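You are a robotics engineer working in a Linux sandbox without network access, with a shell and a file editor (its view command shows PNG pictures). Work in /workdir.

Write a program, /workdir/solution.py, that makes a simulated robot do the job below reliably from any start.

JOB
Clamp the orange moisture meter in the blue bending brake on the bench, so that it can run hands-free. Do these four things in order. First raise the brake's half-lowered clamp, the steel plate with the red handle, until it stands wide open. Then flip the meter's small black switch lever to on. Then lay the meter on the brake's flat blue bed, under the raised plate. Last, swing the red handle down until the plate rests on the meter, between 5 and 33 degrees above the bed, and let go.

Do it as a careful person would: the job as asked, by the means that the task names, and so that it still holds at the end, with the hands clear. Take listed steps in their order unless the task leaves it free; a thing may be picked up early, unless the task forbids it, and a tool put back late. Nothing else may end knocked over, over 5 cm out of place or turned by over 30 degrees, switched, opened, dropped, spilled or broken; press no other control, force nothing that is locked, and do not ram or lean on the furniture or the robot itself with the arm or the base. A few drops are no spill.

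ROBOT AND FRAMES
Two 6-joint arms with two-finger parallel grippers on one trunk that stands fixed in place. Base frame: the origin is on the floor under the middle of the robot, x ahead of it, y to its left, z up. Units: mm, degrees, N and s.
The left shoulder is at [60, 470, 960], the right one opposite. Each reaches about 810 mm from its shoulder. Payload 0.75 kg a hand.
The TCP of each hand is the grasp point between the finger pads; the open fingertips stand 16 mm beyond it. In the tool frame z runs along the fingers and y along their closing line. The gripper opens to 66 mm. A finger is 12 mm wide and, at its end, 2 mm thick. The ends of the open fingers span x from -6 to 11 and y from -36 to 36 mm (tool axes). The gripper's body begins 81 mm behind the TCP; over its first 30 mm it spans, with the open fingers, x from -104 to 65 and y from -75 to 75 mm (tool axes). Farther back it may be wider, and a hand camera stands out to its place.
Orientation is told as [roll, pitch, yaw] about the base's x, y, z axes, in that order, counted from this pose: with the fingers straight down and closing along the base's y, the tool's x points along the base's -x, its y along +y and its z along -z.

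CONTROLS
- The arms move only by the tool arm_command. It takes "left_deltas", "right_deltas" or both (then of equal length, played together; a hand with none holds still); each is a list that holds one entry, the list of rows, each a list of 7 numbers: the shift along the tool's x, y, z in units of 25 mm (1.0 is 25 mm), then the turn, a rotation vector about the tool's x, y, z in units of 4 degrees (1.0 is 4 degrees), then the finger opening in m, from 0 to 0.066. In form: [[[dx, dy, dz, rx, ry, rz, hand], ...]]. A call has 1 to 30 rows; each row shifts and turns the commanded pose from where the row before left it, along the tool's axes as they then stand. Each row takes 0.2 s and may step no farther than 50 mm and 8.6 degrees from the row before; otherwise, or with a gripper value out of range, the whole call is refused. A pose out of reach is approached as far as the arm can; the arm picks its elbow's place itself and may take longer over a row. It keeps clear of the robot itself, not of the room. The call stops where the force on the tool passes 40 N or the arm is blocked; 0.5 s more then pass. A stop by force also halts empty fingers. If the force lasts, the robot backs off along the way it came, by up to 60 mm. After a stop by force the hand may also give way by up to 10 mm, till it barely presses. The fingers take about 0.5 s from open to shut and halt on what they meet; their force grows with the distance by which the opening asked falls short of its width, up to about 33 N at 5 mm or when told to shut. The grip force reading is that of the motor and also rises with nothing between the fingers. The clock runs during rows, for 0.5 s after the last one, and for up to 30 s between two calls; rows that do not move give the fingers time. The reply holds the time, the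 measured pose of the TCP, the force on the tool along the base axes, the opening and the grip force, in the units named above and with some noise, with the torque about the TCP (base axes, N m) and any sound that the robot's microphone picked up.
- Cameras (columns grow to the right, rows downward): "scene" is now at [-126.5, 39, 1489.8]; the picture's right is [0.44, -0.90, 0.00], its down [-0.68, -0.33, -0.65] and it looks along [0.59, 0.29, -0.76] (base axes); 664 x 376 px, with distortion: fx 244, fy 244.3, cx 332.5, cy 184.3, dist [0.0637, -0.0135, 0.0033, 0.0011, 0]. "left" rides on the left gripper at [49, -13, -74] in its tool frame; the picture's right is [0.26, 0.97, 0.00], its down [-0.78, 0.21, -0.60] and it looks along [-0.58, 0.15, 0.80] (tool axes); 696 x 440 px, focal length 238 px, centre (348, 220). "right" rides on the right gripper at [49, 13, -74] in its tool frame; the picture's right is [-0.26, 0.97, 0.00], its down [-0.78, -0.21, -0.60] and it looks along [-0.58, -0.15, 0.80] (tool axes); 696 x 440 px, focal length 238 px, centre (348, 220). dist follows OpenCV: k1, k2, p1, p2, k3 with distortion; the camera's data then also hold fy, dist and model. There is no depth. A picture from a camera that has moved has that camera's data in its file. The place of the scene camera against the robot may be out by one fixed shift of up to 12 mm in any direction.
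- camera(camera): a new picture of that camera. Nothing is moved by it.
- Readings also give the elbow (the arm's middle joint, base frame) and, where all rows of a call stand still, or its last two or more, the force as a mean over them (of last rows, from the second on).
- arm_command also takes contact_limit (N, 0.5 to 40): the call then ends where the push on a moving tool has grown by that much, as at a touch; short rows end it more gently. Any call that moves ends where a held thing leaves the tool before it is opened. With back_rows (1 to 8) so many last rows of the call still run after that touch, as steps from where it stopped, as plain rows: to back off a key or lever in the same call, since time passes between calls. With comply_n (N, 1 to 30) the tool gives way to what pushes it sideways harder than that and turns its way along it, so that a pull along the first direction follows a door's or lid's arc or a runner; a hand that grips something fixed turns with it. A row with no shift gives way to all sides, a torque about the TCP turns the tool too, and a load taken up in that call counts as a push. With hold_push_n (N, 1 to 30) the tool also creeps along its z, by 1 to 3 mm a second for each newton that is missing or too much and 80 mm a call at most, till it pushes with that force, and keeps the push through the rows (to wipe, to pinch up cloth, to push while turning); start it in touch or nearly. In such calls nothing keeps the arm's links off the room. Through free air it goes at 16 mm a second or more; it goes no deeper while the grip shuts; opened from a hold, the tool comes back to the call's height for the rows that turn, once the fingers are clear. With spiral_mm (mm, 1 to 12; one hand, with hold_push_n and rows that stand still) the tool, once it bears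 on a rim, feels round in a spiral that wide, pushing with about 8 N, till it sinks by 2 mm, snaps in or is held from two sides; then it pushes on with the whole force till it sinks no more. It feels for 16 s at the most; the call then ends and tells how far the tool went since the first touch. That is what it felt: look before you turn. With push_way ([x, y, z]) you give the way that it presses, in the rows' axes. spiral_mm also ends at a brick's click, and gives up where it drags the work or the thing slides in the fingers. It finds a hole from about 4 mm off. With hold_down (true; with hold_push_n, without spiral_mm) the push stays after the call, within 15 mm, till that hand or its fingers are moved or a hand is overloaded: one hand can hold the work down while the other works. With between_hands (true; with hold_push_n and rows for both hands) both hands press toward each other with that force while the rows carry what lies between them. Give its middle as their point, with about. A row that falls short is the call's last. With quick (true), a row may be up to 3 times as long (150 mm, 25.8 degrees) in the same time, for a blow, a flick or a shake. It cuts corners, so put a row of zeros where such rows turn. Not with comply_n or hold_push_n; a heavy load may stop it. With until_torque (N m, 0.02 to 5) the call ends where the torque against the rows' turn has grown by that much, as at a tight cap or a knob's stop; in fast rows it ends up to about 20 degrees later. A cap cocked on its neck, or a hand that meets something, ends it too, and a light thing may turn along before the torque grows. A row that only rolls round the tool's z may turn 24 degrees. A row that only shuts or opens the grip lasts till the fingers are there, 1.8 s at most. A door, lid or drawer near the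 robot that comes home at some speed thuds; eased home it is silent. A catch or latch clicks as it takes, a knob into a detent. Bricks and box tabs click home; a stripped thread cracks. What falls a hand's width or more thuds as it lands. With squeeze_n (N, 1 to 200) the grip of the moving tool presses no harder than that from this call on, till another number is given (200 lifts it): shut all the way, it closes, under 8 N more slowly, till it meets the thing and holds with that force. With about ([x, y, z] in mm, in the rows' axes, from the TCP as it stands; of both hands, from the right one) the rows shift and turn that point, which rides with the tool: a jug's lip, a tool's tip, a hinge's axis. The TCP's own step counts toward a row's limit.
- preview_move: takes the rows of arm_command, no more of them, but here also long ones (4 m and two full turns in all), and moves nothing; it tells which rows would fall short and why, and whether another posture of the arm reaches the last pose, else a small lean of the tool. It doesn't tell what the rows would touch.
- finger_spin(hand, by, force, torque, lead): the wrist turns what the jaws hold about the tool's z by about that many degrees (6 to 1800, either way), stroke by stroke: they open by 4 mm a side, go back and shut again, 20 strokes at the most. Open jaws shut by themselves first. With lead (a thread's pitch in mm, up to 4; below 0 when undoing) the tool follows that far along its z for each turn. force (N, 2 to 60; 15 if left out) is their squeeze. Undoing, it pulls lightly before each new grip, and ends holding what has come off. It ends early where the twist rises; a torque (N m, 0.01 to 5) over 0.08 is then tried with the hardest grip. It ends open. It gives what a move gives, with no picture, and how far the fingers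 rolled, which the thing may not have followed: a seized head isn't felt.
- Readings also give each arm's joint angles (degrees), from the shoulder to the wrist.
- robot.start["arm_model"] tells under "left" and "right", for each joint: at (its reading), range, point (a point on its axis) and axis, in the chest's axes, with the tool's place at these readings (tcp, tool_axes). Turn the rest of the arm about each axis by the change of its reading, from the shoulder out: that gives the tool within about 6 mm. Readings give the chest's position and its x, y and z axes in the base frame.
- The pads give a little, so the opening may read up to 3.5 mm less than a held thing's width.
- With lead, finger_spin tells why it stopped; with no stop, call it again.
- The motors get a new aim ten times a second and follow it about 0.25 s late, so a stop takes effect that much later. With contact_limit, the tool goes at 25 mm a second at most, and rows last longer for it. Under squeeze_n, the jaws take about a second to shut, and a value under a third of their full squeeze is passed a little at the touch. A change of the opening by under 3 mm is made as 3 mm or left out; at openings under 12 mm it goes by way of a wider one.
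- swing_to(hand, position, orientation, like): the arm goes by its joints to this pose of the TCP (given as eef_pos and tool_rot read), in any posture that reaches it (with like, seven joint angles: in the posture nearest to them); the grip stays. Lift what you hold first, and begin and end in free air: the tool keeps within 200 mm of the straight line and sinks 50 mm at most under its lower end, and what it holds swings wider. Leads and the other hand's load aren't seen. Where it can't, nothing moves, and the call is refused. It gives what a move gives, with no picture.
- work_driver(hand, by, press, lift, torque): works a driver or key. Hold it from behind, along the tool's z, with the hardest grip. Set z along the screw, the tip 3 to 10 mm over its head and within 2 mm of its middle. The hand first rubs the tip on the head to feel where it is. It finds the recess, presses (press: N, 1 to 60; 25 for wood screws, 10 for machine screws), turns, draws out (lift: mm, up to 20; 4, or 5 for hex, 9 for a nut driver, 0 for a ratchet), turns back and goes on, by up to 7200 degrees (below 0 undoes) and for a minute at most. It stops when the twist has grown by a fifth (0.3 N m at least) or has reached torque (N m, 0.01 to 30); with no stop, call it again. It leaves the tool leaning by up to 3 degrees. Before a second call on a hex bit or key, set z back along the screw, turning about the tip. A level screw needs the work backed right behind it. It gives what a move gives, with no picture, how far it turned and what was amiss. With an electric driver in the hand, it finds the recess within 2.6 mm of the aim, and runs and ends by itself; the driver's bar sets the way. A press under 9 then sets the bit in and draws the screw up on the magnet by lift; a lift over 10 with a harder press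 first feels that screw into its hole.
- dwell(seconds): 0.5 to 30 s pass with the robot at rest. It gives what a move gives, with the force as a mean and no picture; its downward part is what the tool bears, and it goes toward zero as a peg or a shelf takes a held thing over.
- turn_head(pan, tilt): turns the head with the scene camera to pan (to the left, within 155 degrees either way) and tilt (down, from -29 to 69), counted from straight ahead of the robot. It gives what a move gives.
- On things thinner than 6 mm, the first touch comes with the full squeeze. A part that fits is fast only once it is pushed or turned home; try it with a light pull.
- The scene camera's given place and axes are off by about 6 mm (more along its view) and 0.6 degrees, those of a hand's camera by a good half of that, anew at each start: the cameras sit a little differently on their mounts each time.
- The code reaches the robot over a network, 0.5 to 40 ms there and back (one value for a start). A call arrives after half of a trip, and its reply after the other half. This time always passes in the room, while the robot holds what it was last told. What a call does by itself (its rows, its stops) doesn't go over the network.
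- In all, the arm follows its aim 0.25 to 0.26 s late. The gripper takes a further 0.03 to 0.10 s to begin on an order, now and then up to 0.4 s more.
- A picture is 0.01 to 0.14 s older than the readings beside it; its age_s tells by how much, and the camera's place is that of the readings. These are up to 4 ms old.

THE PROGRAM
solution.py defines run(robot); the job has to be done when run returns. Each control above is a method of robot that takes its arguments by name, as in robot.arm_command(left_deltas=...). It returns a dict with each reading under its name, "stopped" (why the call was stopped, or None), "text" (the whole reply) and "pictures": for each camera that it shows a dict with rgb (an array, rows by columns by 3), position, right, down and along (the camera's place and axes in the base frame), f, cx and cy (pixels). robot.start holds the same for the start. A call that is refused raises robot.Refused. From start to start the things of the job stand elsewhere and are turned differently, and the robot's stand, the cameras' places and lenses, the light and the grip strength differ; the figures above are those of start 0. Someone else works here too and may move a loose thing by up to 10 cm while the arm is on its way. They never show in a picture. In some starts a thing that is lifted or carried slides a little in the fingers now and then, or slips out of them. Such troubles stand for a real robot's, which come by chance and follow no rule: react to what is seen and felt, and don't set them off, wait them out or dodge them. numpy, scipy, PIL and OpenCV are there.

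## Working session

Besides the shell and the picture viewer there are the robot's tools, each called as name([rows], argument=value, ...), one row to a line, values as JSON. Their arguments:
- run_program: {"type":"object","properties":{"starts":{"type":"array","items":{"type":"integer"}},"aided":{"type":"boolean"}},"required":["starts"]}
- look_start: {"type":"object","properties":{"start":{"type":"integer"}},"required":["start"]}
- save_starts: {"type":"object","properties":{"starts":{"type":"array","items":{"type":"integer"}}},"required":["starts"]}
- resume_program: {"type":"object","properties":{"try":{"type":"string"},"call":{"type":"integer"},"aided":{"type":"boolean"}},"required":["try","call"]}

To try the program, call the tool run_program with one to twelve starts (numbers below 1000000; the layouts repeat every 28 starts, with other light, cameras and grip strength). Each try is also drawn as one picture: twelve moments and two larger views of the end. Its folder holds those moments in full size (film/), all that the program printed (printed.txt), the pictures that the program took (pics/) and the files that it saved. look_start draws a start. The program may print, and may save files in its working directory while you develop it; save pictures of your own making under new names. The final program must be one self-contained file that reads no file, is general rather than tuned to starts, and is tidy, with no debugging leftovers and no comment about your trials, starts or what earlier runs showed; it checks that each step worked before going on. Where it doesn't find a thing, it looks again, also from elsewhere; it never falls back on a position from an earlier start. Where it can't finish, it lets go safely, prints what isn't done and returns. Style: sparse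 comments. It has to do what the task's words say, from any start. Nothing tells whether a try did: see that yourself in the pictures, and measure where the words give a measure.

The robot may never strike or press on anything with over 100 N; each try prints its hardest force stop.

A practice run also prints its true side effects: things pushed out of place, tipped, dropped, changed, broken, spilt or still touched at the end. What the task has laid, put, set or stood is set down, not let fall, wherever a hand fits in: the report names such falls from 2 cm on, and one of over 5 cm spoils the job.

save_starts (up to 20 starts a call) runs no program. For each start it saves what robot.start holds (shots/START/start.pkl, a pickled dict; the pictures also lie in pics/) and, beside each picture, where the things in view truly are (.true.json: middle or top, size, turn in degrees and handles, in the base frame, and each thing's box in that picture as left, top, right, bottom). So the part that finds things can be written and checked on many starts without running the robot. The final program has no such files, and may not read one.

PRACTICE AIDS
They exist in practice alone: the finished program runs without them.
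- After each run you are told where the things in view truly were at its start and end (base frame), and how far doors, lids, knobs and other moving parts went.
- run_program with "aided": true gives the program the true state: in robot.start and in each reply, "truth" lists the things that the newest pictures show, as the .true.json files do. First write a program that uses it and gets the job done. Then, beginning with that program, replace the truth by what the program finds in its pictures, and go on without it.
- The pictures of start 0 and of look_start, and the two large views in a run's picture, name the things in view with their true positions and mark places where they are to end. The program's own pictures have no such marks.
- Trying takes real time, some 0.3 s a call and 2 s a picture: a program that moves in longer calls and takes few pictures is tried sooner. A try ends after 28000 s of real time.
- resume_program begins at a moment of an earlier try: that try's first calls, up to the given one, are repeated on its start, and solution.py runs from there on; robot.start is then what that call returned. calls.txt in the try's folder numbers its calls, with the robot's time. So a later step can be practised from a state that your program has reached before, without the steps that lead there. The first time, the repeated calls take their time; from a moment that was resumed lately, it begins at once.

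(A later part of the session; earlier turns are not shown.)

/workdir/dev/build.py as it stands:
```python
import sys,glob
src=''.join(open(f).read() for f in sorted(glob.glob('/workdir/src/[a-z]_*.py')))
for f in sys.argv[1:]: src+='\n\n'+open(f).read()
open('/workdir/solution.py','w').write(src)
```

View /workdir/runs/032_start209/pics/182_left.png

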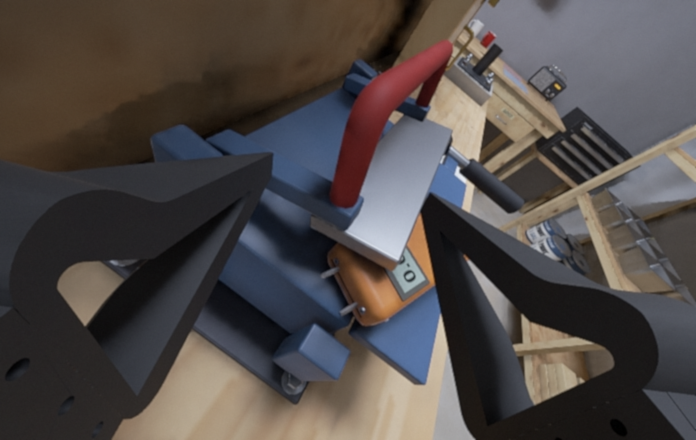

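run_program(starts=[212,213,214,215,216,217,218,219,220,221,222,223], aided=false)

```text
start 212: the program ran to its end; ended at 285 s after 159 calls; force stops 0; side effects: none; picture: runs/033_start212/film.png
truly, at the start (base frame, mm): flashing brake clamp middle [570.0, 170.0, 1035.0], turned to 35.0 degrees (shut 0.0, open 85.0); moisture meter power switch middle [383.0, 32.0, 904.0], turned to -0.0 degrees (shut 0.0, open 50.0); moisture meter middle [423.0, 24.0, 874.0], turned -102.0 degrees; flashing brake bed top [570.0, 105.0, 960.0], turned 0.0 degrees; emergency light cord middle [565.0, 413.0, 1117.0]; anchors tilt bin middle [487.0, 267.0, 1321.0], turned to -0.0 degrees (shut 0.0, open 42.0); duct fan wheel middle [577.0, 620.0, 960.0], turned to -0.0 degrees (shut 0.0, open 360.0); barb tees tilt bin middle [612.0, 267.0, 1321.0], turned to -0.0 degrees (shut 0.0, open 42.0)
truly, at the end (base frame, mm): flashing brake clamp middle [570.0, 157.0, 1015.0], turned to 19.0 degrees (shut 0.0, open 85.0); moisture meter power switch middle [512.0, 69.0, 1004.0], turned to 50.0 degrees (shut 0.0, open 50.0); moisture meter middle [524.0, 94.0, 974.0], turned -25.0 degrees; flashing brake bed top [570.0, 105.0, 960.0], turned 0.0 degrees; anchors tilt bin middle [487.0, 267.0, 1321.0], turned to -0.0 degrees (shut 0.0, open 42.0)
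truly, parts that move: flashing brake clamp turns from 0 (shut) to 85 (open) degrees: 35 at the start, 19 to 85 on the way, 19 at the end; moisture meter power switch turns from 0 (shut) to 50 (open) degrees: -0 at the start, -0 to 50 on the way, 50 at the end; anchors tilt bin turns from 0 (shut) to 42 (open) degrees: -0 at the start, -0 to -0 on the way, -0 at the end; duct fan wheel turns from 0 (shut) to 360 (open) degrees: -0 at the start, -0 to -0 on the way, -0 at the end; barb tees tilt bin turns from 0 (shut) to 42 (open) degrees: -0 at the start, -0 to -0 on the way, -0 at the end; flashing brake apron lever turns from 0 (shut) to 92 (open) degrees: -0 at the start, -0 to -0 on the way, -0 at the end; clamps tilt bin turns from 0 (shut) to 42 (open) degrees: -0 at the start, -0 to -0 on the way, -0 at the end; flashing strip leg turns from 0 (shut) to 110 (open) degrees: 0 at the start, 0 to 0 on the way, 0 at the end
Done: the meter is on, and the plate rests on it at 19 degrees.

start 213: the program ran to its end; ended at 300 s after 168 calls; force stops 1, the hardest at 48 N; side effects: none; picture: runs/033_start213/film.png
truly, at the start (base frame, mm): flashing brake clamp middle [570.0, 170.0, 1035.0], turned to 35.0 degrees (shut 0.0, open 85.0); moisture meter power switch middle [366.0, 31.0, 904.0], turned to -0.0 degrees (shut 0.0, open 50.0); moisture meter middle [359.0, 71.0, 874.0], turned 11.0 degrees; flashing brake bed top [570.0, 105.0, 960.0], turned 0.0 degrees; emergency light cord middle [565.0, 413.0, 1117.0]; anchors tilt bin middle [487.0, 267.0, 1321.0], turned to -0.0 degrees (shut 0.0, open 42.0); duct fan wheel middle [577.0, 620.0, 960.0], turned to -0.0 degrees (shut 0.0, open 360.0); barb tees tilt bin middle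 [612.0, 267.0, 1321.0], turned to -0.0 degrees (shut 0.0, open 42.0)
truly, at the end (base frame, mm): flashing brake clamp middle [570.0, 157.0, 1013.0], turned to 17.4 degrees (shut 0.0, open 85.0); moisture meter power switch middle [495.0, 75.0, 1004.0], turned to 50.0 degrees (shut 0.0, open 50.0); moisture meter middle [516.0, 93.0, 974.0], turned -50.0 degrees; flashing brake bed top [570.0, 105.0, 960.0], turned 0.0 degrees; anchors tilt bin middle [487.0, 267.0, 1321.0], turned to -0.0 degrees (shut 0.0, open 42.0)
truly, parts that move: flashing brake clamp turns from 0 (shut) to 85 (open) degrees: 35 at the start, 17.4 to 85 on the way, 17.4 at the end; moisture meter power switch turns from 0 (shut) to 50 (open) degrees: -0 at the start, -0 to 50 on the way, 50 at the end; anchors tilt bin turns from 0 (shut) to 42 (open) degrees: -0 at the start, -0 to -0 on the way, -0 at the end; duct fan wheel turns from 0 (shut) to 360 (open) degrees: -0 at the start, -0 to -0 on the way, -0 at the end; barb tees tilt bin turns from 0 (shut) to 42 (open) degrees: -0 at the start, -0 to -0 on the way, -0 at the end; flashing brake apron lever turns from 0 (shut) to 92 (open) degrees: -0 at the start, -0 to -0 on the way, -0 at the end; clamps tilt bin turns from 0 (shut) to 42 (open) degrees: -0 at the start, -0 to -0 on the way, -0 at the end; flashing strip leg turns from 0 (shut) to 110 (open) degrees: 0 at the start, 0 to 0 on the way, 0 at the end
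Done: the meter is on, and the plate rests on it at 17 degrees.

start 214: the program ran to its end; ended at 246 s after 136 calls; force stops 0; side effects: none; picture: runs/033_start214/film.png
truly, at the start (base frame, mm): flashing brake clamp middle [620.0, 120.0, 1035.0], turned to 35.0 degrees (shut 0.0, open 85.0); moisture meter power switch middle [397.0, -89.0, 904.0], turned to -0.0 degrees (shut 0.0, open 50.0); moisture meter middle [402.0, -49.0, 874.0], turned -7.0 degrees; flashing brake bed top [620.0, 55.0, 960.0], turned 0.0 degrees; emergency light cord middle [615.0, 363.0, 1117.0]; anchors tilt bin middle [538.0, 217.0, 1321.0], turned to -0.0 degrees (shut 0.0, open 42.0); duct fan wheel middle [627.0, 570.0, 960.0], turned to -0.0 degrees (shut 0.0, open 360.0)
truly, at the end (base frame, mm): flashing brake clamp middle [620.0, 108.0, 1016.0], turned to 19.6 degrees (shut 0.0, open 85.0); moisture meter power switch middle [553.0, 22.0, 1004.0], turned to 49.9 degrees (shut 0.0, open 50.0); moisture meter middle [567.0, 47.0, 974.0], turned -30.0 degrees; anchors tilt bin middle [538.0, 217.0, 1321.0], turned to -0.0 degrees (shut 0.0, open 42.0)
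truly, parts that move: flashing brake clamp turns from 0 (shut) to 85 (open) degrees: 35 at the start, 19.6 to 85 on the way, 19.6 at the end; moisture meter power switch turns from 0 (shut) to 50 (open) degrees: -0 at the start, -0 to 49.9 on the way, 49.9 at the end; anchors tilt bin turns from 0 (shut) to 42 (open) degrees: -0 at the start, -0 to -0 on the way, -0 at the end; duct fan wheel turns from 0 (shut) to 360 (open) degrees: -0 at the start, -0 to -0 on the way, -0 at the end; flashing brake apron lever turns from 0 (shut) to 92 (open) degrees: -0 at the start, -0 to -0 on the way, -0 at the end; barb tees tilt bin turns from 0 (shut) to 42 (open) degrees: -0 at the start, -0 to -0 on the way, -0 at the end; clamps tilt bin turns from 0 (shut) to 42 (open) degrees: -0 at the start, -0 to -0 on the way, -0 at the end; flashing strip leg turns from 0 (shut) to 110 (open) degrees: 0 at the start, 0 to 0 on the way, 0 at the end
Done: the meter is on, and the plate rests on it at 20 degrees.

start 215: the program ran to its end; ended at 310 s after 168 calls; force stops 0; side effects: none; picture: runs/033_start215/film.png
truly, at the start (base frame, mm): flashing brake clamp middle [570.0, 170.0, 1035.0], turned to 35.0 degrees (shut 0.0, open 85.0); moisture meter power switch middle [445.0, 6.0, 904.0], turned to -0.0 degrees (shut 0.0, open 50.0); moisture meter middle [406.0, -6.0, 874.0], turned 107.0 degrees; flashing brake bed top [570.0, 105.0, 960.0], turned 0.0 degrees; emergency light cord middle [565.0, 413.0, 1117.0]; anchors tilt bin middle [487.0, 267.0, 1321.0], turned to -0.0 degrees (shut 0.0, open 42.0); duct fan wheel middle [577.0, 620.0, 960.0], turned to -0.0 degrees (shut 0.0, open 360.0); barb tees tilt bin middle [612.0, 267.0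, 1321.0], turned to -0.0 degrees (shut 0.0, open 42.0)
truly, at the end (base frame, mm): flashing brake clamp middle [570.0, 157.0, 1013.0], turned to 17.7 degrees (shut 0.0, open 85.0); moisture meter power switch middle [491.0, 87.0, 1004.0], turned to 50.0 degrees (shut 0.0, open 50.0); moisture meter middle [516.0, 100.0, 974.0], turned -61.0 degrees; flashing brake bed top [570.0, 105.0, 960.0], turned 0.0 degrees; anchors tilt bin middle [487.0, 267.0, 1321.0], turned to -0.0 degrees (shut 0.0, open 42.0)
truly, parts that move: flashing brake clamp turns from 0 (shut) to 85 (open) degrees: 35 at the start, 17.7 to 85 on the way, 17.7 at the end; moisture meter power switch turns from 0 (shut) to 50 (open) degrees: -0 at the start, -0 to 50 on the way, 50 at the end; anchors tilt bin turns from 0 (shut) to 42 (open) degrees: -0 at the start, -0 to -0 on the way, -0 at the end; duct fan wheel turns from 0 (shut) to 360 (open) degrees: -0 at the start, -0 to -0 on the way, -0 at the end; barb tees tilt bin turns from 0 (shut) to 42 (open) degrees: -0 at the start, -0 to -0 on the way, -0 at the end; flashing brake apron lever turns from 0 (shut) to 92 (open) degrees: -0 at the start, -0 to -0 on the way, -0 at the end; clamps tilt bin turns from 0 (shut) to 42 (open) degrees: -0 at the start, -0 to -0 on the way, -0 at the end; flashing strip leg turns from 0 (shut) to 110 (open) degrees: 0 at the start, 0 to 0 on the way, 0 at the end
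Done: the meter is on, and the plate rests on it at 17 degrees.

start 216: the program ran to its end; ended at 266 s after 139 calls; force stops 0; side effects: none; picture: runs/033_start216/film.png
truly, at the start (base frame, mm): flashing brake clamp middle [570.0, 120.0, 1035.0], turned to 35.0 degrees (shut 0.0, open 85.0); moisture meter power switch middle [417.0, -77.0, 904.0], turned to -0.0 degrees (shut 0.0, open 50.0); moisture meter middle [449.0, -52.0, 874.0], turned -52.0 degrees; flashing brake bed top [570.0, 55.0, 960.0], turned 0.0 degrees; emergency light cord middle [565.0, 363.0, 1117.0]; anchors tilt bin middle [488.0, 217.0, 1321.0], turned to -0.0 degrees (shut 0.0, open 42.0); duct fan wheel middle [577.0, 570.0, 960.0], turned to -0.0 degrees (shut 0.0, open 360.0); duct fan power switch middle [580.0, 686.0, 907.0], turned to -0.0 degrees (shut 0.0, open 50.0); barb tees tilt bin middle [612.0, 217.0, 1321.0], turned to -0.0 degrees (shut 0.0, open 42.0)
truly, at the end (base frame, mm): flashing brake clamp middle [570.0, 108.0, 1015.0], turned to 19.1 degrees (shut 0.0, open 85.0); moisture meter power switch middle [510.0, 19.0, 1004.0], turned to 49.9 degrees (shut 0.0, open 50.0); moisture meter middle [521.0, 45.0, 974.0], turned -25.0 degrees; flashing brake bed top [570.0, 55.0, 960.0], turned 0.0 degrees; anchors tilt bin middle [488.0, 217.0, 1321.0], turned to -0.0 degrees (shut 0.0, open 42.0)
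truly, parts that move: flashing brake clamp turns from 0 (shut) to 85 (open) degrees: 35 at the start, 19.1 to 85 on the way, 19.1 at the end; moisture meter power switch turns from 0 (shut) to 50 (open) degrees: -0 at the start, -0 to 49.9 on the way, 49.9 at the end; anchors tilt bin turns from 0 (shut) to 42 (open) degrees: -0 at the start, -0 to -0 on the way, -0 at the end; duct fan wheel turns from 0 (shut) to 360 (open) degrees: -0 at the start, -0 to -0 on the way, -0 at the end; duct fan power switch turns from 0 (shut) to 50 (open) degrees: -0 at the start, -0 to -0 on the way, -0 at the end; barb tees tilt bin turns from 0 (shut) to 42 (open) degrees: -0 at the start, -0 to -0 on the way, -0 at the end; flashing brake apron lever turns from 0 (shut) to 92 (open) degrees: -0 at the start, -0 to -0 on the way, -0 at the end; clamps tilt bin turns from 0 (shut) to 42 (open) degrees: -0 at the start, -0 to -0 on the way, -0 at the end
Done: the meter is on, and the plate rests on it at 19 degrees.

start 217: the program ran to its end; ended at 315 s after 183 calls; force stops 0; side effects: none; picture: runs/033_start217/film.png
truly, at the start (base frame, mm): flashing brake clamp middle [570.0, 220.0, 1035.0], turned to 35.0 degrees (shut 0.0, open 85.0); moisture meter power switch middle [366.0, 21.0, 904.0], turned to -0.0 degrees (shut 0.0, open 50.0); moisture meter middle [379.0, 60.0, 874.0], turned -19.0 degrees; flashing brake bed top [570.0, 155.0, 960.0], turned 0.0 degrees; emergency light cord middle [565.0, 463.0, 1117.0]; anchors tilt bin middle [487.0, 317.0, 1321.0], turned to -0.0 degrees (shut 0.0, open 42.0); duct fan wheel middle [577.0, 670.0, 960.0], turned to -0.0 degrees (shut 0.0, open 360.0); barb tees tilt bin middle [612.0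, 317.0, 1321.0], turned to -0.0 degrees (shut 0.0, open 42.0)
truly, at the end (base frame, mm): flashing brake clamp middle [570.0, 207.0, 1013.0], turned to 17.8 degrees (shut 0.0, open 85.0); moisture meter power switch middle [533.0, 136.0, 1004.0], turned to 50.0 degrees (shut 0.0, open 50.0); moisture meter middle [557.0, 150.0, 974.0], turned -60.0 degrees; flashing brake bed top [570.0, 155.0, 960.0], turned 0.0 degrees; anchors tilt bin middle [487.0, 317.0, 1321.0], turned to -0.0 degrees (shut 0.0, open 42.0)
truly, parts that move: flashing brake clamp turns from 0 (shut) to 85 (open) degrees: 35 at the start, 17.7 to 85 on the way, 17.8 at the end; moisture meter power switch turns from 0 (shut) to 50 (open) degrees: -0 at the start, -0 to 50 on the way, 50 at the end; anchors tilt bin turns from 0 (shut) to 42 (open) degrees: -0 at the start, -0 to -0 on the way, -0 at the end; duct fan wheel turns from 0 (shut) to 360 (open) degrees: -0 at the start, -0 to -0 on the way, -0 at the end; barb tees tilt bin turns from 0 (shut) to 42 (open) degrees: -0 at the start, -0 to -0 on the way, -0 at the end; flashing brake apron lever turns from 0 (shut) to 92 (open) degrees: -0 at the start, -0 to -0 on the way, -0 at the end; clamps tilt bin turns from 0 (shut) to 42 (open) degrees: -0 at the start, -0 to -0 on the way, -0 at the end; flashing strip leg turns from 0 (shut) to 110 (open) degrees: 0 at the start, 0 to 0 on the way, 0 at the end
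Trying again: the meter slid toward the fingertips and was put down.
Done: the meter is on, and the plate rests on it at 18 degrees.

start 218: the program ran to its end; ended at 147 s after 48 calls; force stops 0; side effects: none; picture: runs/033_start218/film.png
truly, at the start (base frame, mm): flashing brake clamp middle [570.0, 120.0, 1035.0], turned to 35.0 degrees (shut 0.0, open 85.0); moisture meter power switch middle [409.0, -69.0, 904.0], turned to -0.0 degrees (shut 0.0, open 50.0); moisture meter middle [444.0, -48.0, 874.0], turned -58.0 degrees; flashing brake bed top [570.0, 55.0, 960.0], turned 0.0 degrees; emergency light cord middle [565.0, 363.0, 1117.0]; duct fan wheel middle [577.0, 570.0, 960.0], turned to -0.0 degrees (shut 0.0, open 360.0); anchors tilt bin middle [488.0, 217.0, 1321.0], turned to -0.0 degrees (shut 0.0, open 42.0); duct fan power switch middle [580.0, 686.0, 907.0], turned to -0.0 degrees (shut 0.0, open 50.0); barb tees tilt bin middle [612.0, 217.0, 1321.0], turned to -0.0 degrees (shut 0.0, open 42.0)
truly, at the end (base frame, mm): flashing brake clamp middle [570.0, 184.0, 1066.0], turned to 85.0 degrees (shut 0.0, open 85.0); moisture meter power switch middle [472.0, -55.0, 904.0], turned to -0.0 degrees (shut 0.0, open 50.0); moisture meter middle [507.0, -34.0, 874.0], turned -58.0 degrees; flashing brake bed top [570.0, 55.0, 960.0], turned 0.0 degrees; anchors tilt bin middle [488.0, 217.0, 1321.0], turned to -0.0 degrees (shut 0.0, open 42.0)
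truly, parts that move: flashing brake clamp turns from 0 (shut) to 85 (open) degrees: 35 at the start, 34.4 to 85 on the way, 85 at the end; moisture meter power switch turns from 0 (shut) to 50 (open) degrees: -0 at the start, -0 to -0 on the way, -0 at the end; duct fan wheel turns from 0 (shut) to 360 (open) degrees: -0 at the start, -0 to -0 on the way, -0 at the end; anchors tilt bin turns from 0 (shut) to 42 (open) degrees: -0 at the start, -0 to -0 on the way, -0 at the end; duct fan power switch turns from 0 (shut) to 50 (open) degrees: -0 at the start, -0 to -0 on the way, -0 at the end; barb tees tilt bin turns from 0 (shut) to 42 (open) degrees: -0 at the start, -0 to -0 on the way, -0 at the end; flashing brake apron lever turns from 0 (shut) to 92 (open) degrees: -0 at the start, -0 to -0 on the way, -0 at the end; clamps tilt bin turns from 0 (shut) to 42 (open) degrees: -0 at the start, -0 to -0 on the way, -0 at the end
Trying again: the meter isn't where it was.
Trying again: the meter isn't where it was.
Trying again: the meter isn't where it was.
Trying again: the meter isn't where it was.
Trying again: the meter isn't where it was.
Stopped because the meter isn't where it was. Not done: switching the meter on, laying the meter on the bed, lowering the plate onto the meter.

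start 219: the program ran to its end; ended at 255 s after 138 calls; force stops 0; side effects: none; picture: runs/033_start219/film.png
truly, at the start (base frame, mm): flashing brake clamp middle [570.0, 120.0, 1035.0], turned to 35.0 degrees (shut 0.0, open 85.0); moisture meter power switch middle [427.0, -77.0, 904.0], turned to -0.0 degrees (shut 0.0, open 50.0); moisture meter middle [429.0, -37.0, 874.0], turned -3.0 degrees; flashing brake bed top [570.0, 55.0, 960.0], turned 0.0 degrees; emergency light cord middle [565.0, 363.0, 1117.0]; anchors tilt bin middle [488.0, 217.0, 1321.0], turned to -0.0 degrees (shut 0.0, open 42.0); duct fan wheel middle [577.0, 570.0, 960.0], turned to -0.0 degrees (shut 0.0, open 360.0); duct fan power switch middle [580.0, 686.0, 907.0], turned to -0.0 degrees (shut 0.0, open 50.0); barb tees tilt bin middle [612.0, 217.0, 1321.0], turned to -0.0 degrees (shut 0.0, open 42.0)
truly, at the end (base frame, mm): flashing brake clamp middle [570.0, 108.0, 1015.0], turned to 19.2 degrees (shut 0.0, open 85.0); moisture meter power switch middle [499.0, 19.0, 1004.0], turned to 50.0 degrees (shut 0.0, open 50.0); moisture meter middle [511.0, 45.0, 974.0], turned -25.0 degrees; anchors tilt bin middle [488.0, 217.0, 1321.0], turned to -0.0 degrees (shut 0.0, open 42.0)
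truly, parts that move: flashing brake clamp turns from 0 (shut) to 85 (open) degrees: 35 at the start, 19.2 to 85 on the way, 19.2 at the end; moisture meter power switch turns from 0 (shut) to 50 (open) degrees: -0 at the start, -0 to 50 on the way, 50 at the end; anchors tilt bin turns from 0 (shut) to 42 (open) degrees: -0 at the start, -0 to -0 on the way, -0 at the end; duct fan wheel turns from 0 (shut) to 360 (open) degrees: -0 at the start, -0 to -0 on the way, -0 at the end; duct fan power switch turns from 0 (shut) to 50 (open) degrees: -0 at the start, -0 to -0 on the way, -0 at the end; barb tees tilt bin turns from 0 (shut) to 42 (open) degrees: -0 at the start, -0 to -0 on the way, -0 at the end; flashing brake apron lever turns from 0 (shut) to 92 (open) degrees: -0 at the start, -0 to -0 on the way, -0 at the end; clamps tilt bin turns from 0 (shut) to 42 (open) degrees: -0 at the start, -0 to -0 on the way, -0 at the end
Done: the meter is on, and the plate rests on it at 19 degrees.

start 220: the program ran to its end; ended at 314 s after 163 calls; force stops 2, the hardest at 40 N; side effects: none; picture: runs/033_start220/film.png
truly, at the start (base frame, mm): flashing brake clamp middle [620.0, 170.0, 1035.0], turned to 35.0 degrees (shut 0.0, open 85.0); moisture meter power switch middle [437.0, 25.0, 904.0], turned to -0.0 degrees (shut 0.0, open 50.0); moisture meter middle [476.0, 36.0, 874.0], turned -75.0 degrees; flashing brake bed top [620.0, 105.0, 960.0], turned 0.0 degrees; emergency light cord middle [615.0, 413.0, 1117.0]; anchors tilt bin middle [538.0, 267.0, 1321.0], turned to -0.0 degrees (shut 0.0, open 42.0); duct fan wheel middle [627.0, 620.0, 960.0], turned to -0.0 degrees (shut 0.0, open 360.0); barb tees tilt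 bin middle [663.0, 267.0, 1321.0], turned to -0.0 degrees (shut 0.0, open 42.0)
truly, at the end (base frame, mm): flashing brake clamp middle [620.0, 157.0, 1014.0], turned to 18.8 degrees (shut 0.0, open 85.0); moisture meter power switch middle [559.0, 72.0, 1004.0], turned to 49.9 degrees (shut 0.0, open 50.0); moisture meter middle [575.0, 94.0, 974.0], turned -35.0 degrees; flashing brake bed top [620.0, 105.0, 960.0], turned 0.0 degrees; anchors tilt bin middle [538.0, 267.0, 1321.0], turned to -0.0 degrees (shut 0.0, open 42.0)
truly, parts that move: flashing brake clamp turns from 0 (shut) to 85 (open) degrees: 35 at the start, 18.8 to 85 on the way, 18.8 at the end; moisture meter power switch turns from 0 (shut) to 50 (open) degrees: -0 at the start, -0 to 49.9 on the way, 49.9 at the end; anchors tilt bin turns from 0 (shut) to 42 (open) degrees: -0 at the start, -0 to -0 on the way, -0 at the end; duct fan wheel turns from 0 (shut) to 360 (open) degrees: -0 at the start, -0 to -0 on the way, -0 at the end; barb tees tilt bin turns from 0 (shut) to 42 (open) degrees: -0 at the start, -0 to -0 on the way, -0 at the end; flashing brake apron lever turns from 0 (shut) to 92 (open) degrees: -0 at the start, -0 to -0 on the way, -0 at the end; clamps tilt bin turns from 0 (shut) to 42 (open) degrees: -0 at the start, -0 to -0 on the way, -0 at the end; flashing strip leg turns from 0 (shut) to 110 (open) degrees: 0 at the start, 0 to 0 on the way, 0 at the end
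Trying again: the meter isn't where it was.
Done: the meter is on, and the plate rests on it at 19 degrees.

start 221: the program ran to its end; ended at 315 s after 167 calls; force stops 0; side effects: none; picture: runs/033_start221/film.png
truly, at the start (base frame, mm): flashing brake clamp middle [570.0, 120.0, 1035.0], turned to 35.0 degrees (shut 0.0, open 85.0); moisture meter power switch middle [359.0, -69.0, 904.0], turned to -0.0 degrees (shut 0.0, open 50.0); moisture meter middle [392.0, -46.0, 874.0], turned -56.0 degrees; flashing brake bed top [570.0, 55.0, 960.0], turned 0.0 degrees; emergency light cord middle [565.0, 363.0, 1117.0]; duct fan wheel middle [577.0, 570.0, 960.0], turned to -0.0 degrees (shut 0.0, open 360.0); anchors tilt bin middle [488.0, 217.0, 1321.0], turned to -0.0 degrees (shut 0.0, open 42.0); duct fan power switch middle [580.0, 686.0, 907.0], turned to -0.0 degrees (shut 0.0, open 50.0); barb tees tilt bin middle [612.0, 217.0, 1321.0], turned to -0.0 degrees (shut 0.0, open 42.0)
truly, at the end (base frame, mm): flashing brake clamp middle [570.0, 106.0, 1011.0], turned to 16.2 degrees (shut 0.0, open 85.0); moisture meter power switch middle [499.0, 28.0, 1004.0], turned to 49.9 degrees (shut 0.0, open 50.0); moisture meter middle [524.0, 42.0, 974.0], turned -60.0 degrees; flashing brake bed top [570.0, 55.0, 960.0], turned 0.0 degrees; anchors tilt bin middle [488.0, 217.0, 1321.0], turned to -0.0 degrees (shut 0.0, open 42.0)
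truly, parts that move: flashing brake clamp turns from 0 (shut) to 85 (open) degrees: 35 at the start, 16.1 to 85 on the way, 16.2 at the end; moisture meter power switch turns from 0 (shut) to 50 (open) degrees: -0 at the start, -0 to 49.9 on the way, 49.9 at the end; duct fan wheel turns from 0 (shut) to 360 (open) degrees: -0 at the start, -0 to -0 on the way, -0 at the end; anchors tilt bin turns from 0 (shut) to 42 (open) degrees: -0 at the start, -0 to -0 on the way, -0 at the end; duct fan power switch turns from 0 (shut) to 50 (open) degrees: -0 at the start, -0 to -0 on the way, -0 at the end; barb tees tilt bin turns from 0 (shut) to 42 (open) degrees: -0 at the start, -0 to -0 on the way, -0 at the end; flashing brake apron lever turns from 0 (shut) to 92 (open) degrees: -0 at the start, -0 to -0 on the way, -0 at the end; clamps tilt bin turns from 0 (shut) to 42 (open) degrees: -0 at the start, -0 to -0 on the way, -0 at the end
Done: the meter is on, and the plate rests on it at 16 degrees.

start 222: the program ran to its end; ended at 352 s after 189 calls; force stops 0; side effects: none; picture: runs/033_start222/film.png
truly, at the start (base frame, mm): flashing brake clamp middle [570.0, 120.0, 1035.0], turned to 35.0 degrees (shut 0.0, open 85.0); moisture meter power switch middle [349.0, 29.0, 904.0], turned to -0.0 degrees (shut 0.0, open 50.0); moisture meter middle [351.0, 69.0, 874.0], turned -3.0 degrees; flashing brake bed top [570.0, 55.0, 960.0], turned 0.0 degrees; emergency light cord middle [565.0, 363.0, 1117.0]; duct fan wheel middle [577.0, 570.0, 960.0], turned to -0.0 degrees (shut 0.0, open 360.0); anchors tilt bin middle [488.0, 217.0, 1321.0], turned to -0.0 degrees (shut 0.0, open 42.0); barb tees tilt bin middle [612.0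, 217.0, 1321.0], turned to -0.0 degrees (shut 0.0, open 42.0)
truly, at the end (base frame, mm): flashing brake clamp middle [570.0, 107.0, 1014.0], turned to 18.9 degrees (shut 0.0, open 85.0); moisture meter power switch middle [512.0, 18.0, 1004.0], turned to 49.9 degrees (shut 0.0, open 50.0); moisture meter middle [524.0, 44.0, 974.0], turned -25.0 degrees; flashing brake bed top [570.0, 55.0, 960.0], turned 0.0 degrees; anchors tilt bin middle [488.0, 217.0, 1321.0], turned to -0.0 degrees (shut 0.0, open 42.0)
truly, parts that move: flashing brake clamp turns from 0 (shut) to 85 (open) degrees: 35 at the start, 18.8 to 85 on the way, 18.9 at the end; moisture meter power switch turns from 0 (shut) to 50 (open) degrees: -0 at the start, -0 to 49.9 on the way, 49.9 at the end; duct fan wheel turns from 0 (shut) to 360 (open) degrees: -0 at the start, -0 to -0 on the way, -0 at the end; anchors tilt bin turns from 0 (shut) to 42 (open) degrees: -0 at the start, -0 to -0 on the way, -0 at the end; barb tees tilt bin turns from 0 (shut) to 42 (open) degrees: -0 at the start, -0 to -0 on the way, -0 at the end; flashing brake apron lever turns from 0 (shut) to 92 (open) degrees: -0 at the start, -0 to -0 on the way, -0 at the end; clamps tilt bin turns from 0 (shut) to 42 (open) degrees: -0 at the start, -0 to -0 on the way, -0 at the end; flashing strip leg turns from 0 (shut) to 110 (open) degrees: 0 at the start, 0 to 0 on the way, 0 at the end
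Trying again: the meter isn't where it was.
Trying again: the meter slid toward the fingertips and was put down.
Trying again: the meter slipped out of the fingers.
Trying again: the meter slipped out of the fingers.
Done: the meter is on, and the plate rests on it at 19 degrees.

start 223: the program ran to its end; ended at 366 s after 186 calls; force stops 1, the hardest at 40 N; side effects: none; picture: runs/033_start223/film.png
truly, at the start (base frame, mm): flashing brake clamp middle [570.0, 120.0, 1035.0], turned to 35.0 degrees (shut 0.0, open 85.0); moisture meter power switch middle [378.0, 1.0, 904.0], turned to -0.0 degrees (shut 0.0, open 50.0); moisture meter middle [416.0, -13.0, 874.0], turned -110.0 degrees; flashing brake bed top [570.0, 55.0, 960.0], turned 0.0 degrees; emergency light cord middle [565.0, 363.0, 1117.0]; duct fan wheel middle [577.0, 570.0, 960.0], turned to -0.0 degrees (shut 0.0, open 360.0); anchors tilt bin middle [488.0, 217.0, 1321.0], turned to -0.0 degrees (shut 0.0, open 42.0); duct fan power switch middle [580.0, 686.0, 907.0], turned to -0.0 degrees (shut 0.0, open 50.0); barb tees tilt bin middle [612.0, 217.0, 1321.0], turned to -0.0 degrees (shut 0.0, open 42.0)
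truly, at the end (base frame, mm): flashing brake clamp middle [570.0, 106.0, 1011.0], turned to 16.2 degrees (shut 0.0, open 85.0); moisture meter power switch middle [502.0, 29.0, 1004.0], turned to 49.9 degrees (shut 0.0, open 50.0); moisture meter middle [526.0, 43.0, 974.0], turned -60.0 degrees; flashing brake bed top [570.0, 55.0, 960.0], turned 0.0 degrees; anchors tilt bin middle [488.0, 217.0, 1321.0], turned to -0.0 degrees (shut 0.0, open 42.0); duct fan wheel middle [577.0, 570.0, 960.0], turned to -0.0 degrees (shut 0.0, open 360.0)
truly, parts that move: flashing brake clamp turns from 0 (shut) to 85 (open) degrees: 35 at the start, 16.2 to 85 on the way, 16.2 at the end; moisture meter power switch turns from 0 (shut) to 50 (open) degrees: -0 at the start, -0 to 49.9 on the way, 49.9 at the end; duct fan wheel turns from 0 (shut) to 360 (open) degrees: -0 at the start, -0 to -0 on the way, -0 at the end; anchors tilt bin turns from 0 (shut) to 42 (open) degrees: -0 at the start, -0 to -0 on the way, -0 at the end; duct fan power switch turns from 0 (shut) to 50 (open) degrees: -0 at the start, -0 to -0 on the way, -0 at the end; barb tees tilt bin turns from 0 (shut) to 42 (open) degrees: -0 at the start, -0 to -0 on the way, -0 at the end; flashing brake apron lever turns from 0 (shut) to 92 (open) degrees: -0 at the start, -0 to -0 on the way, -0 at the end; clamps tilt bin turns from 0 (shut) to 42 (open) degrees: -0 at the start, -0 to -0 on the way, -0 at the end
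Trying again: the meter isn't where it was.
Done: the meter is on, and the plate rests on it at 16 degrees.
```

View /workdir/runs/033_start218/film.png

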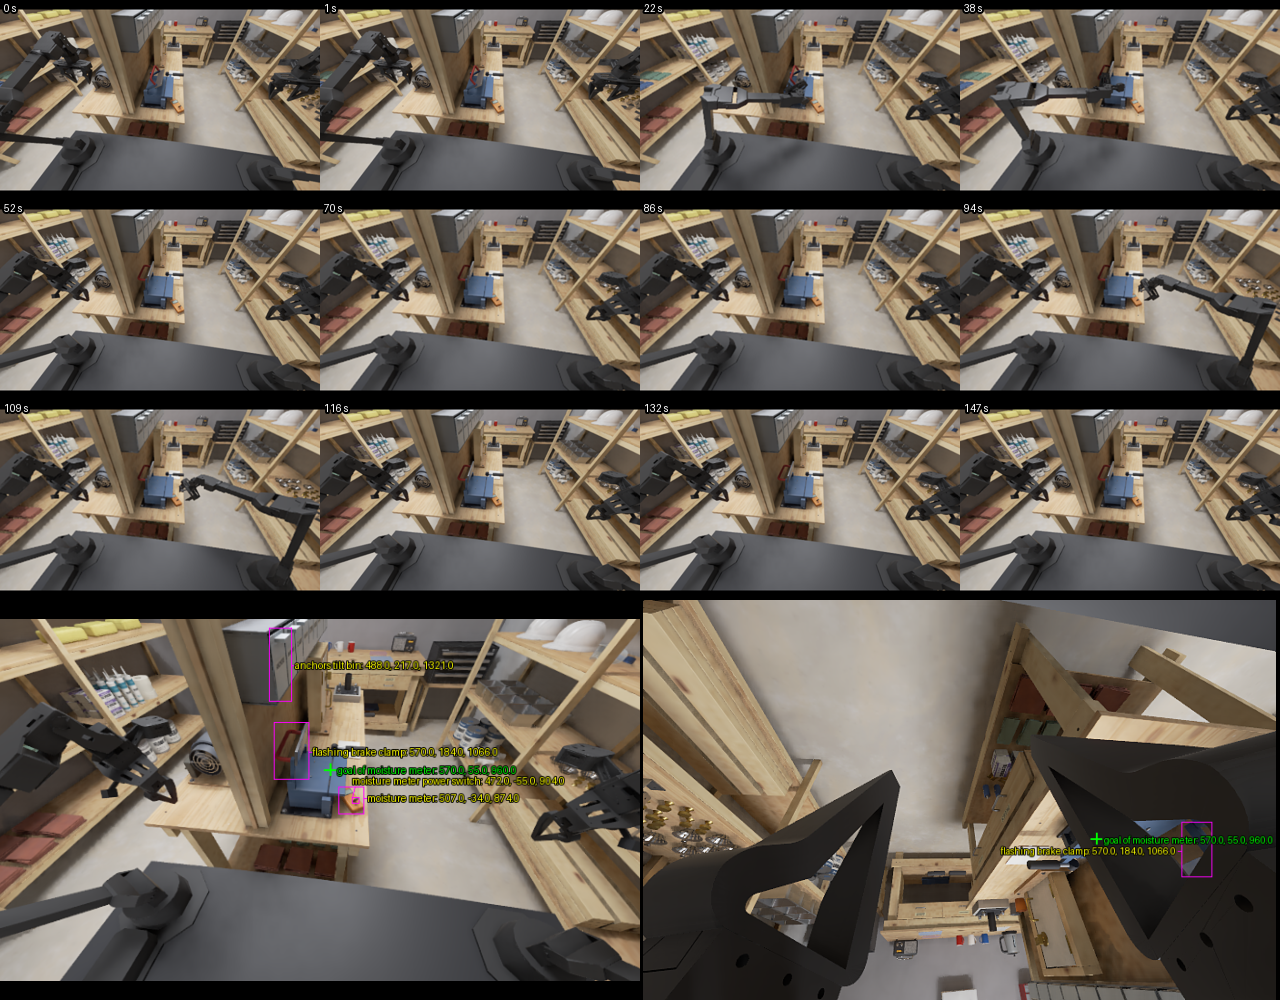

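```bash
cd /workdir && ls runs/033_start218/pics | grep png; cut -c1-160 runs/033_start218/calls.txt | tail -45; cat dev/log.py; ls dev
```

```text
000_left.png
000_right.png
000_scene.png
001_scene.png
002_scene.png
009_left.png
011_left.png
026_left.png
030_scene.png
031_scene.png
034_right.png
037_scene.png
040_right.png
043_scene.png
046_right.png
049_scene.png
052_right.png
055_scene.png
058_right.png
061_scene.png
064_right.png
4 9.5 s arm_command
5 16.2 s arm_command
6 18.2 s arm_command
7 18.2 s camera
8 20.4 s arm_command
9 20.4 s camera
10 21.8 s arm_command
11 23.5 s arm_command
12 25.1 s arm_command
13 26.8 s arm_command
14 31.5 s arm_command
15 32.2 s arm_command
16 33.0 s arm_command
17 33.7 s arm_command
18 36.2 s arm_command
19 38.2 s arm_command
20 40.7 s arm_command
21 40.7 s camera
22 48.0 s arm_command
23 50.0 s arm_command
24 50.0 s camera
25 52.5 s camera
26 62.5 s arm_command
27 62.5 s camera
28 70.4 s arm_command
29 70.4 s camera
30 78.3 s arm_command
31 78.3 s camera
32 85.7 s arm_command
33 85.7 s camera
34 93.7 s arm_command
35 93.7 s camera
36 101.0 s arm_command
37 101.0 s camera
38 109.0 s arm_command
39 109.0 s camera
40 116.4 s arm_command
41 116.4 s camera
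42 124.3 s arm_command
43 124.3 s camera
44 131.6 s arm_command
45 131.6 s camera
46 139.6 s arm_command
47 139.6 s camera
48 146.6 s arm_command
import pickle,traceback,time
from PIL import Image,ImageDraw
np.set_printoptions(precision=1,suppress=True,linewidth=190)
LOG=[];LOOKS=[];LOGF=open('dbg.txt','w')
def dbg(*a): print(len(LOG),*a,file=LOGF,flush=True)
_call=Rig.call
def call(self,name,**kw):
    r=_call(self,name,**kw);LOG.append((name,kw,{k:v for k,v in r.items() if k!='pictures'}))
    if name=='arm_command':
        s='left' if 'left_deltas' in kw else 'right';arm=self.arms[s]
        extra=[f'{k}={v}' for k,v in r.items() if not k.startswith(('left_','right_','chest','head','left joints','right joints','stops so')) and k not in('time_s','text','stopped','truth','pictures','taken')]
        dbg(' ',s[0],'n',len(kw[s+'_deltas'][0]),'t',r['time_s'],'at',arm.pose[:3,3],'F',np.array(r[s+'_force']).round().astype(int),'o',r[s+'_opening'],(r['stopped'] or '')[:90],*extra)
    return r
Rig.call=call
_edges=View.edges;_gather=Fit.gather
def edges(self,kind,pixels,*a):
    self.px.append(pixels);return _edges(self,kind,pixels,*a)
def gather(self,reach):
    self.view.px=[np.zeros((0,2))];r=_gather(self,reach);self.pixels=np.concatenate(self.view.px);return r
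View.edges=edges;Fit.gather=gather
def overlay(view,px,name):
    a=(255*(view.rgb/255)**.75).astype('uint8');a[(view.blocked>0)&(a[...,2]<220),2]+=25;im=Image.fromarray(a);im=im.resize((im.width*2,im.height*2),Image.BICUBIC);d=ImageDraw.Draw(im)
    for p in (px+.5)*2: d.rectangle([*(p-.6),*(p+.6)],fill='lime')
    im.save(f'fit_{len(LOG):03d}_{name}.jpg',quality=85)
def true_of(name):
    for t in (LOG[-1][2].get('truth') or []):
        if t['name']==name: return t
def desc(T,B): L=inverse(B)@T;return '(%.1f,%.1f,%.1f|%.1f)'%(*L[:3,3],yaw_of(L))
def truth_text():
    m,w,c=(true_of(n) for n in('moisture meter','moisture meter power switch','flashing brake clamp'));o=''
    if c: dbg.piv=np.array(c['pivot'])-[0,0,121];o+=' TRUE a%.1f'%c['now']
    if m and hasattr(dbg,'piv'): o+=' TRUE '+desc(flat_pose(*m['centre'][:2],m['foot_top_z'][0],m['yaw'])@pose([0,-6.5,0]),pose(dbg.piv))+' tilt%s'%m['tilt']
    if w: o+=' TRUE sw%.0f'%(w['now']-25)
    return o
_look=Sight.look
def look(self,arm,held=None,*a,**k):
    t=time.process_time();f=_look(self,arm,held,*a,**k);v=f.view
    overlay(v,getattr(f,'pixels',np.zeros((0,2))),arm.side)
    LOOKS.append((len(LOG),arm.side,f.camera,f.meter,f.meter_clear,self.brake,self.angle,np.packbits(v.blocked>0),true_of('moisture meter power switch')))
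    rel='' if self.meter is None else inverse(self.meter)@arm.pose
    dbg('LOOK',arm.side[0],'held' if held is not None else '',f.values[:6],' '.join('%s %d/%.2f'%(n[:2],f.seen[n],f.share(n)) for n in f.seen),'a%.1f'%self.angle,'' if self.meter is None else desc(self.meter,self.brake)+' tcp '+str(rel[:3,3])+' t%.0f'%np.degrees(np.arcsin(rel[1,2])),'' if f.meter_clear else 'NOMETER','ON' if self.lit else 'off',truth_text());return f
Sight.look=look
_lc=Sight.look_at_clamp
def look_at_clamp(self,arm,*a):
    f=_lc(self,arm,*a);v=f.view
    overlay(v,getattr(f,'pixels',np.zeros((0,2))),arm.side)
    LOOKS.append((len(LOG),arm.side,f.camera,f.meter,f.meter_clear,self.brake,self.angle,np.packbits(v.blocked>0),true_of('moisture meter power switch')))
    dbg('CLOOK',arm.side[0],f.values[:6],' '.join('%s %d/%.2f'%(n[:2],f.seen[n],f.share(n)) for n in f.seen),'a%.1f'%self.angle,'' if f.clamp_clear else 'NOCLAMP',truth_text());return f
Sight.look_at_clamp=look_at_clamp
_survey=Sight.survey
def survey(self):
    r=_survey(self);overlay(r.view,r.pixels,'scene');dbg('SURVEY',r.meter_clear,' '.join('%s %d/%.2f'%(n[:2],r.seen[n],r.share(n)) for n in r.seen),'a%.1f'%self.angle,'' if self.meter is None else desc(self.meter,self.brake),truth_text() if LOG else '');return r
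Sight.survey=survey
def traced(name):
    fn=getattr(Job,name)
    def w(self,*a,**k):
        dbg('==',name,*[x.side if isinstance(x,Arm) else (desc(x,self.sight.brake) if x[2,3]>500 else 'g%.0f t%.0f c%+d'%(x[1,3],np.degrees(np.arcsin(x[1,2])),np.sign(x[1,0]))) if isinstance(x,np.ndarray) else x for x in a if not callable(x)])
        try: return fn(self,*a,**k)
        except Exception as e: dbg('!!',name,repr(e));raise
    setattr(Job,name,w)
for n in('swing','carry','tow','flip','take','set_down','stroke','let_go','find_meter','lower_clamp'): traced(n)
_run=run
def run(robot):
    try: _run(robot)
    finally: pickle.dump(LOG,open('log.pkl','wb'));pickle.dump(LOOKS,open('looks.pkl','wb'))
_held.py
_lit.py
_shim.py
_x.py
b0.pkl
b0.txt
b_va.pkl
b_va.txt
b_vb.pkl
b_vb.txt
ba.pkl
ba.py
base.py
build.py
c1.py
cal.pkl
cal.py
cal2.py
disp.pkl
dp.py
dq.py
dr.py
drop.py
ds.py
dt.py
e1.py
e2.py
err.py
f1.py
f2.py
f3.py
feat.pkl
hdr.py
jk.py
jl.py
jm.py
jp.py
jq.py
k_new.txt
kin.py
lagrows.pkl
lk.py
log.py
lv.py
lv2.py
m2.py
m3.py
mc.pkl
mc.py
mc2.py
mc3.py
mc4.pkl
mc4.py
p1.py
pl.py
pl_before.txt
pl_new.txt
plot.py
pm.py
rp.py
rp1.py
rp2.py
rp3.py
rp4.py
rp5.py
rp6.py
rp7.py
rp8.py
rp9.py
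rp_base.pkl
rp_base.txt
rp_new.pkl
rt.py
s.sh
s1.py
s2.py
sag.py
segs.pkl
seq.pkl
sheet.py
shim.py
shim2.py
src_010
src_011
src_017
src_026
src_032
st.py
study.py
t.py
tools.py
va
vb
w1.py
wr.py
x1.py
x2.py
xc.py
```

View /workdir/runs/033_start218/pics/046_right.png

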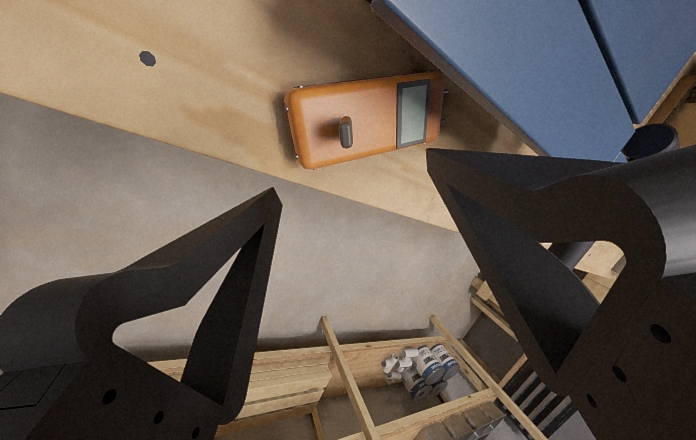

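resume_program(try="033_start218", call=47)

```text
start 218: the program crashed; ended at 140 s after 0 calls; force stops 0; side effects: none; picture: runs/034_start218/film.png
truly, at the start (base frame, mm): flashing brake clamp middle [570.0, 120.0, 1035.0], turned to 35.0 degrees (shut 0.0, open 85.0); moisture meter power switch middle [409.0, -69.0, 904.0], turned to -0.0 degrees (shut 0.0, open 50.0); moisture meter middle [444.0, -48.0, 874.0], turned -58.0 degrees; flashing brake bed top [570.0, 55.0, 960.0], turned 0.0 degrees; emergency light cord middle [565.0, 363.0, 1117.0]; duct fan wheel middle [577.0, 570.0, 960.0], turned to -0.0 degrees (shut 0.0, open 360.0); anchors tilt bin middle [488.0, 217.0, 1321.0], turned to -0.0 degrees (shut 0.0, open 42.0); duct fan power switch middle [580.0, 686.0, 907.0], turned to -0.0 degrees (shut 0.0, open 50.0); barb tees tilt bin middle [612.0, 217.0, 1321.0], turned to -0.0 degrees (shut 0.0, open 42.0)
truly, at the end (base frame, mm): flashing brake clamp middle [570.0, 184.0, 1066.0], turned to 85.0 degrees (shut 0.0, open 85.0); moisture meter power switch middle [472.0, -55.0, 904.0], turned to -0.0 degrees (shut 0.0, open 50.0); moisture meter middle [507.0, -34.0, 874.0], turned -58.0 degrees; flashing brake bed top [570.0, 55.0, 960.0], turned 0.0 degrees; flashing brake apron lever middle [633.0, 6.0, 957.0], turned to -0.0 degrees (shut 0.0, open 92.0); emergency light cord middle [565.0, 363.0, 1117.0]; anchors tilt bin middle [488.0, 217.0, 1321.0], turned to -0.0 degrees (shut 0.0, open 42.0)
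truly, parts that move: flashing brake clamp turns from 0 (shut) to 85 (open) degrees: 35 at the start, 34.4 to 85 on the way, 85 at the end; moisture meter power switch turns from 0 (shut) to 50 (open) degrees: -0 at the start, -0 to -0 on the way, -0 at the end; duct fan wheel turns from 0 (shut) to 360 (open) degrees: -0 at the start, -0 to -0 on the way, -0 at the end; anchors tilt bin turns from 0 (shut) to 42 (open) degrees: -0 at the start, -0 to -0 on the way, -0 at the end; duct fan power switch turns from 0 (shut) to 50 (open) degrees: -0 at the start, -0 to -0 on the way, -0 at the end; barb tees tilt bin turns from 0 (shut) to 42 (open) degrees: -0 at the start, -0 to -0 on the way, -0 at the end; flashing brake apron lever turns from 0 (shut) to 92 (open) degrees: -0 at the start, -0 to -0 on the way, -0 at the end; clamps tilt bin turns from 0 (shut) to 42 (open) degrees: -0 at the start, -0 to -0 on the way, -0 at the end
Traceback (most recent call last):
  File "solution.py", line 1600, in run
    job = Job(robot)
  File "solution.py", line 1203, in __init__
    self.sight.calibrate(arm, robot.start["pictures"][arm.side])
                              ~~~~~~~~~~~~~~~~~~~~~~~^^^^^^^^^^
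KeyError: 'left'
```

```bash
cd /workdir && python3 dev/build.py dev/log.py && md5sum solution.py
```

```text
94f5d51fe07df786a749fd0713098feb  solution.py
```

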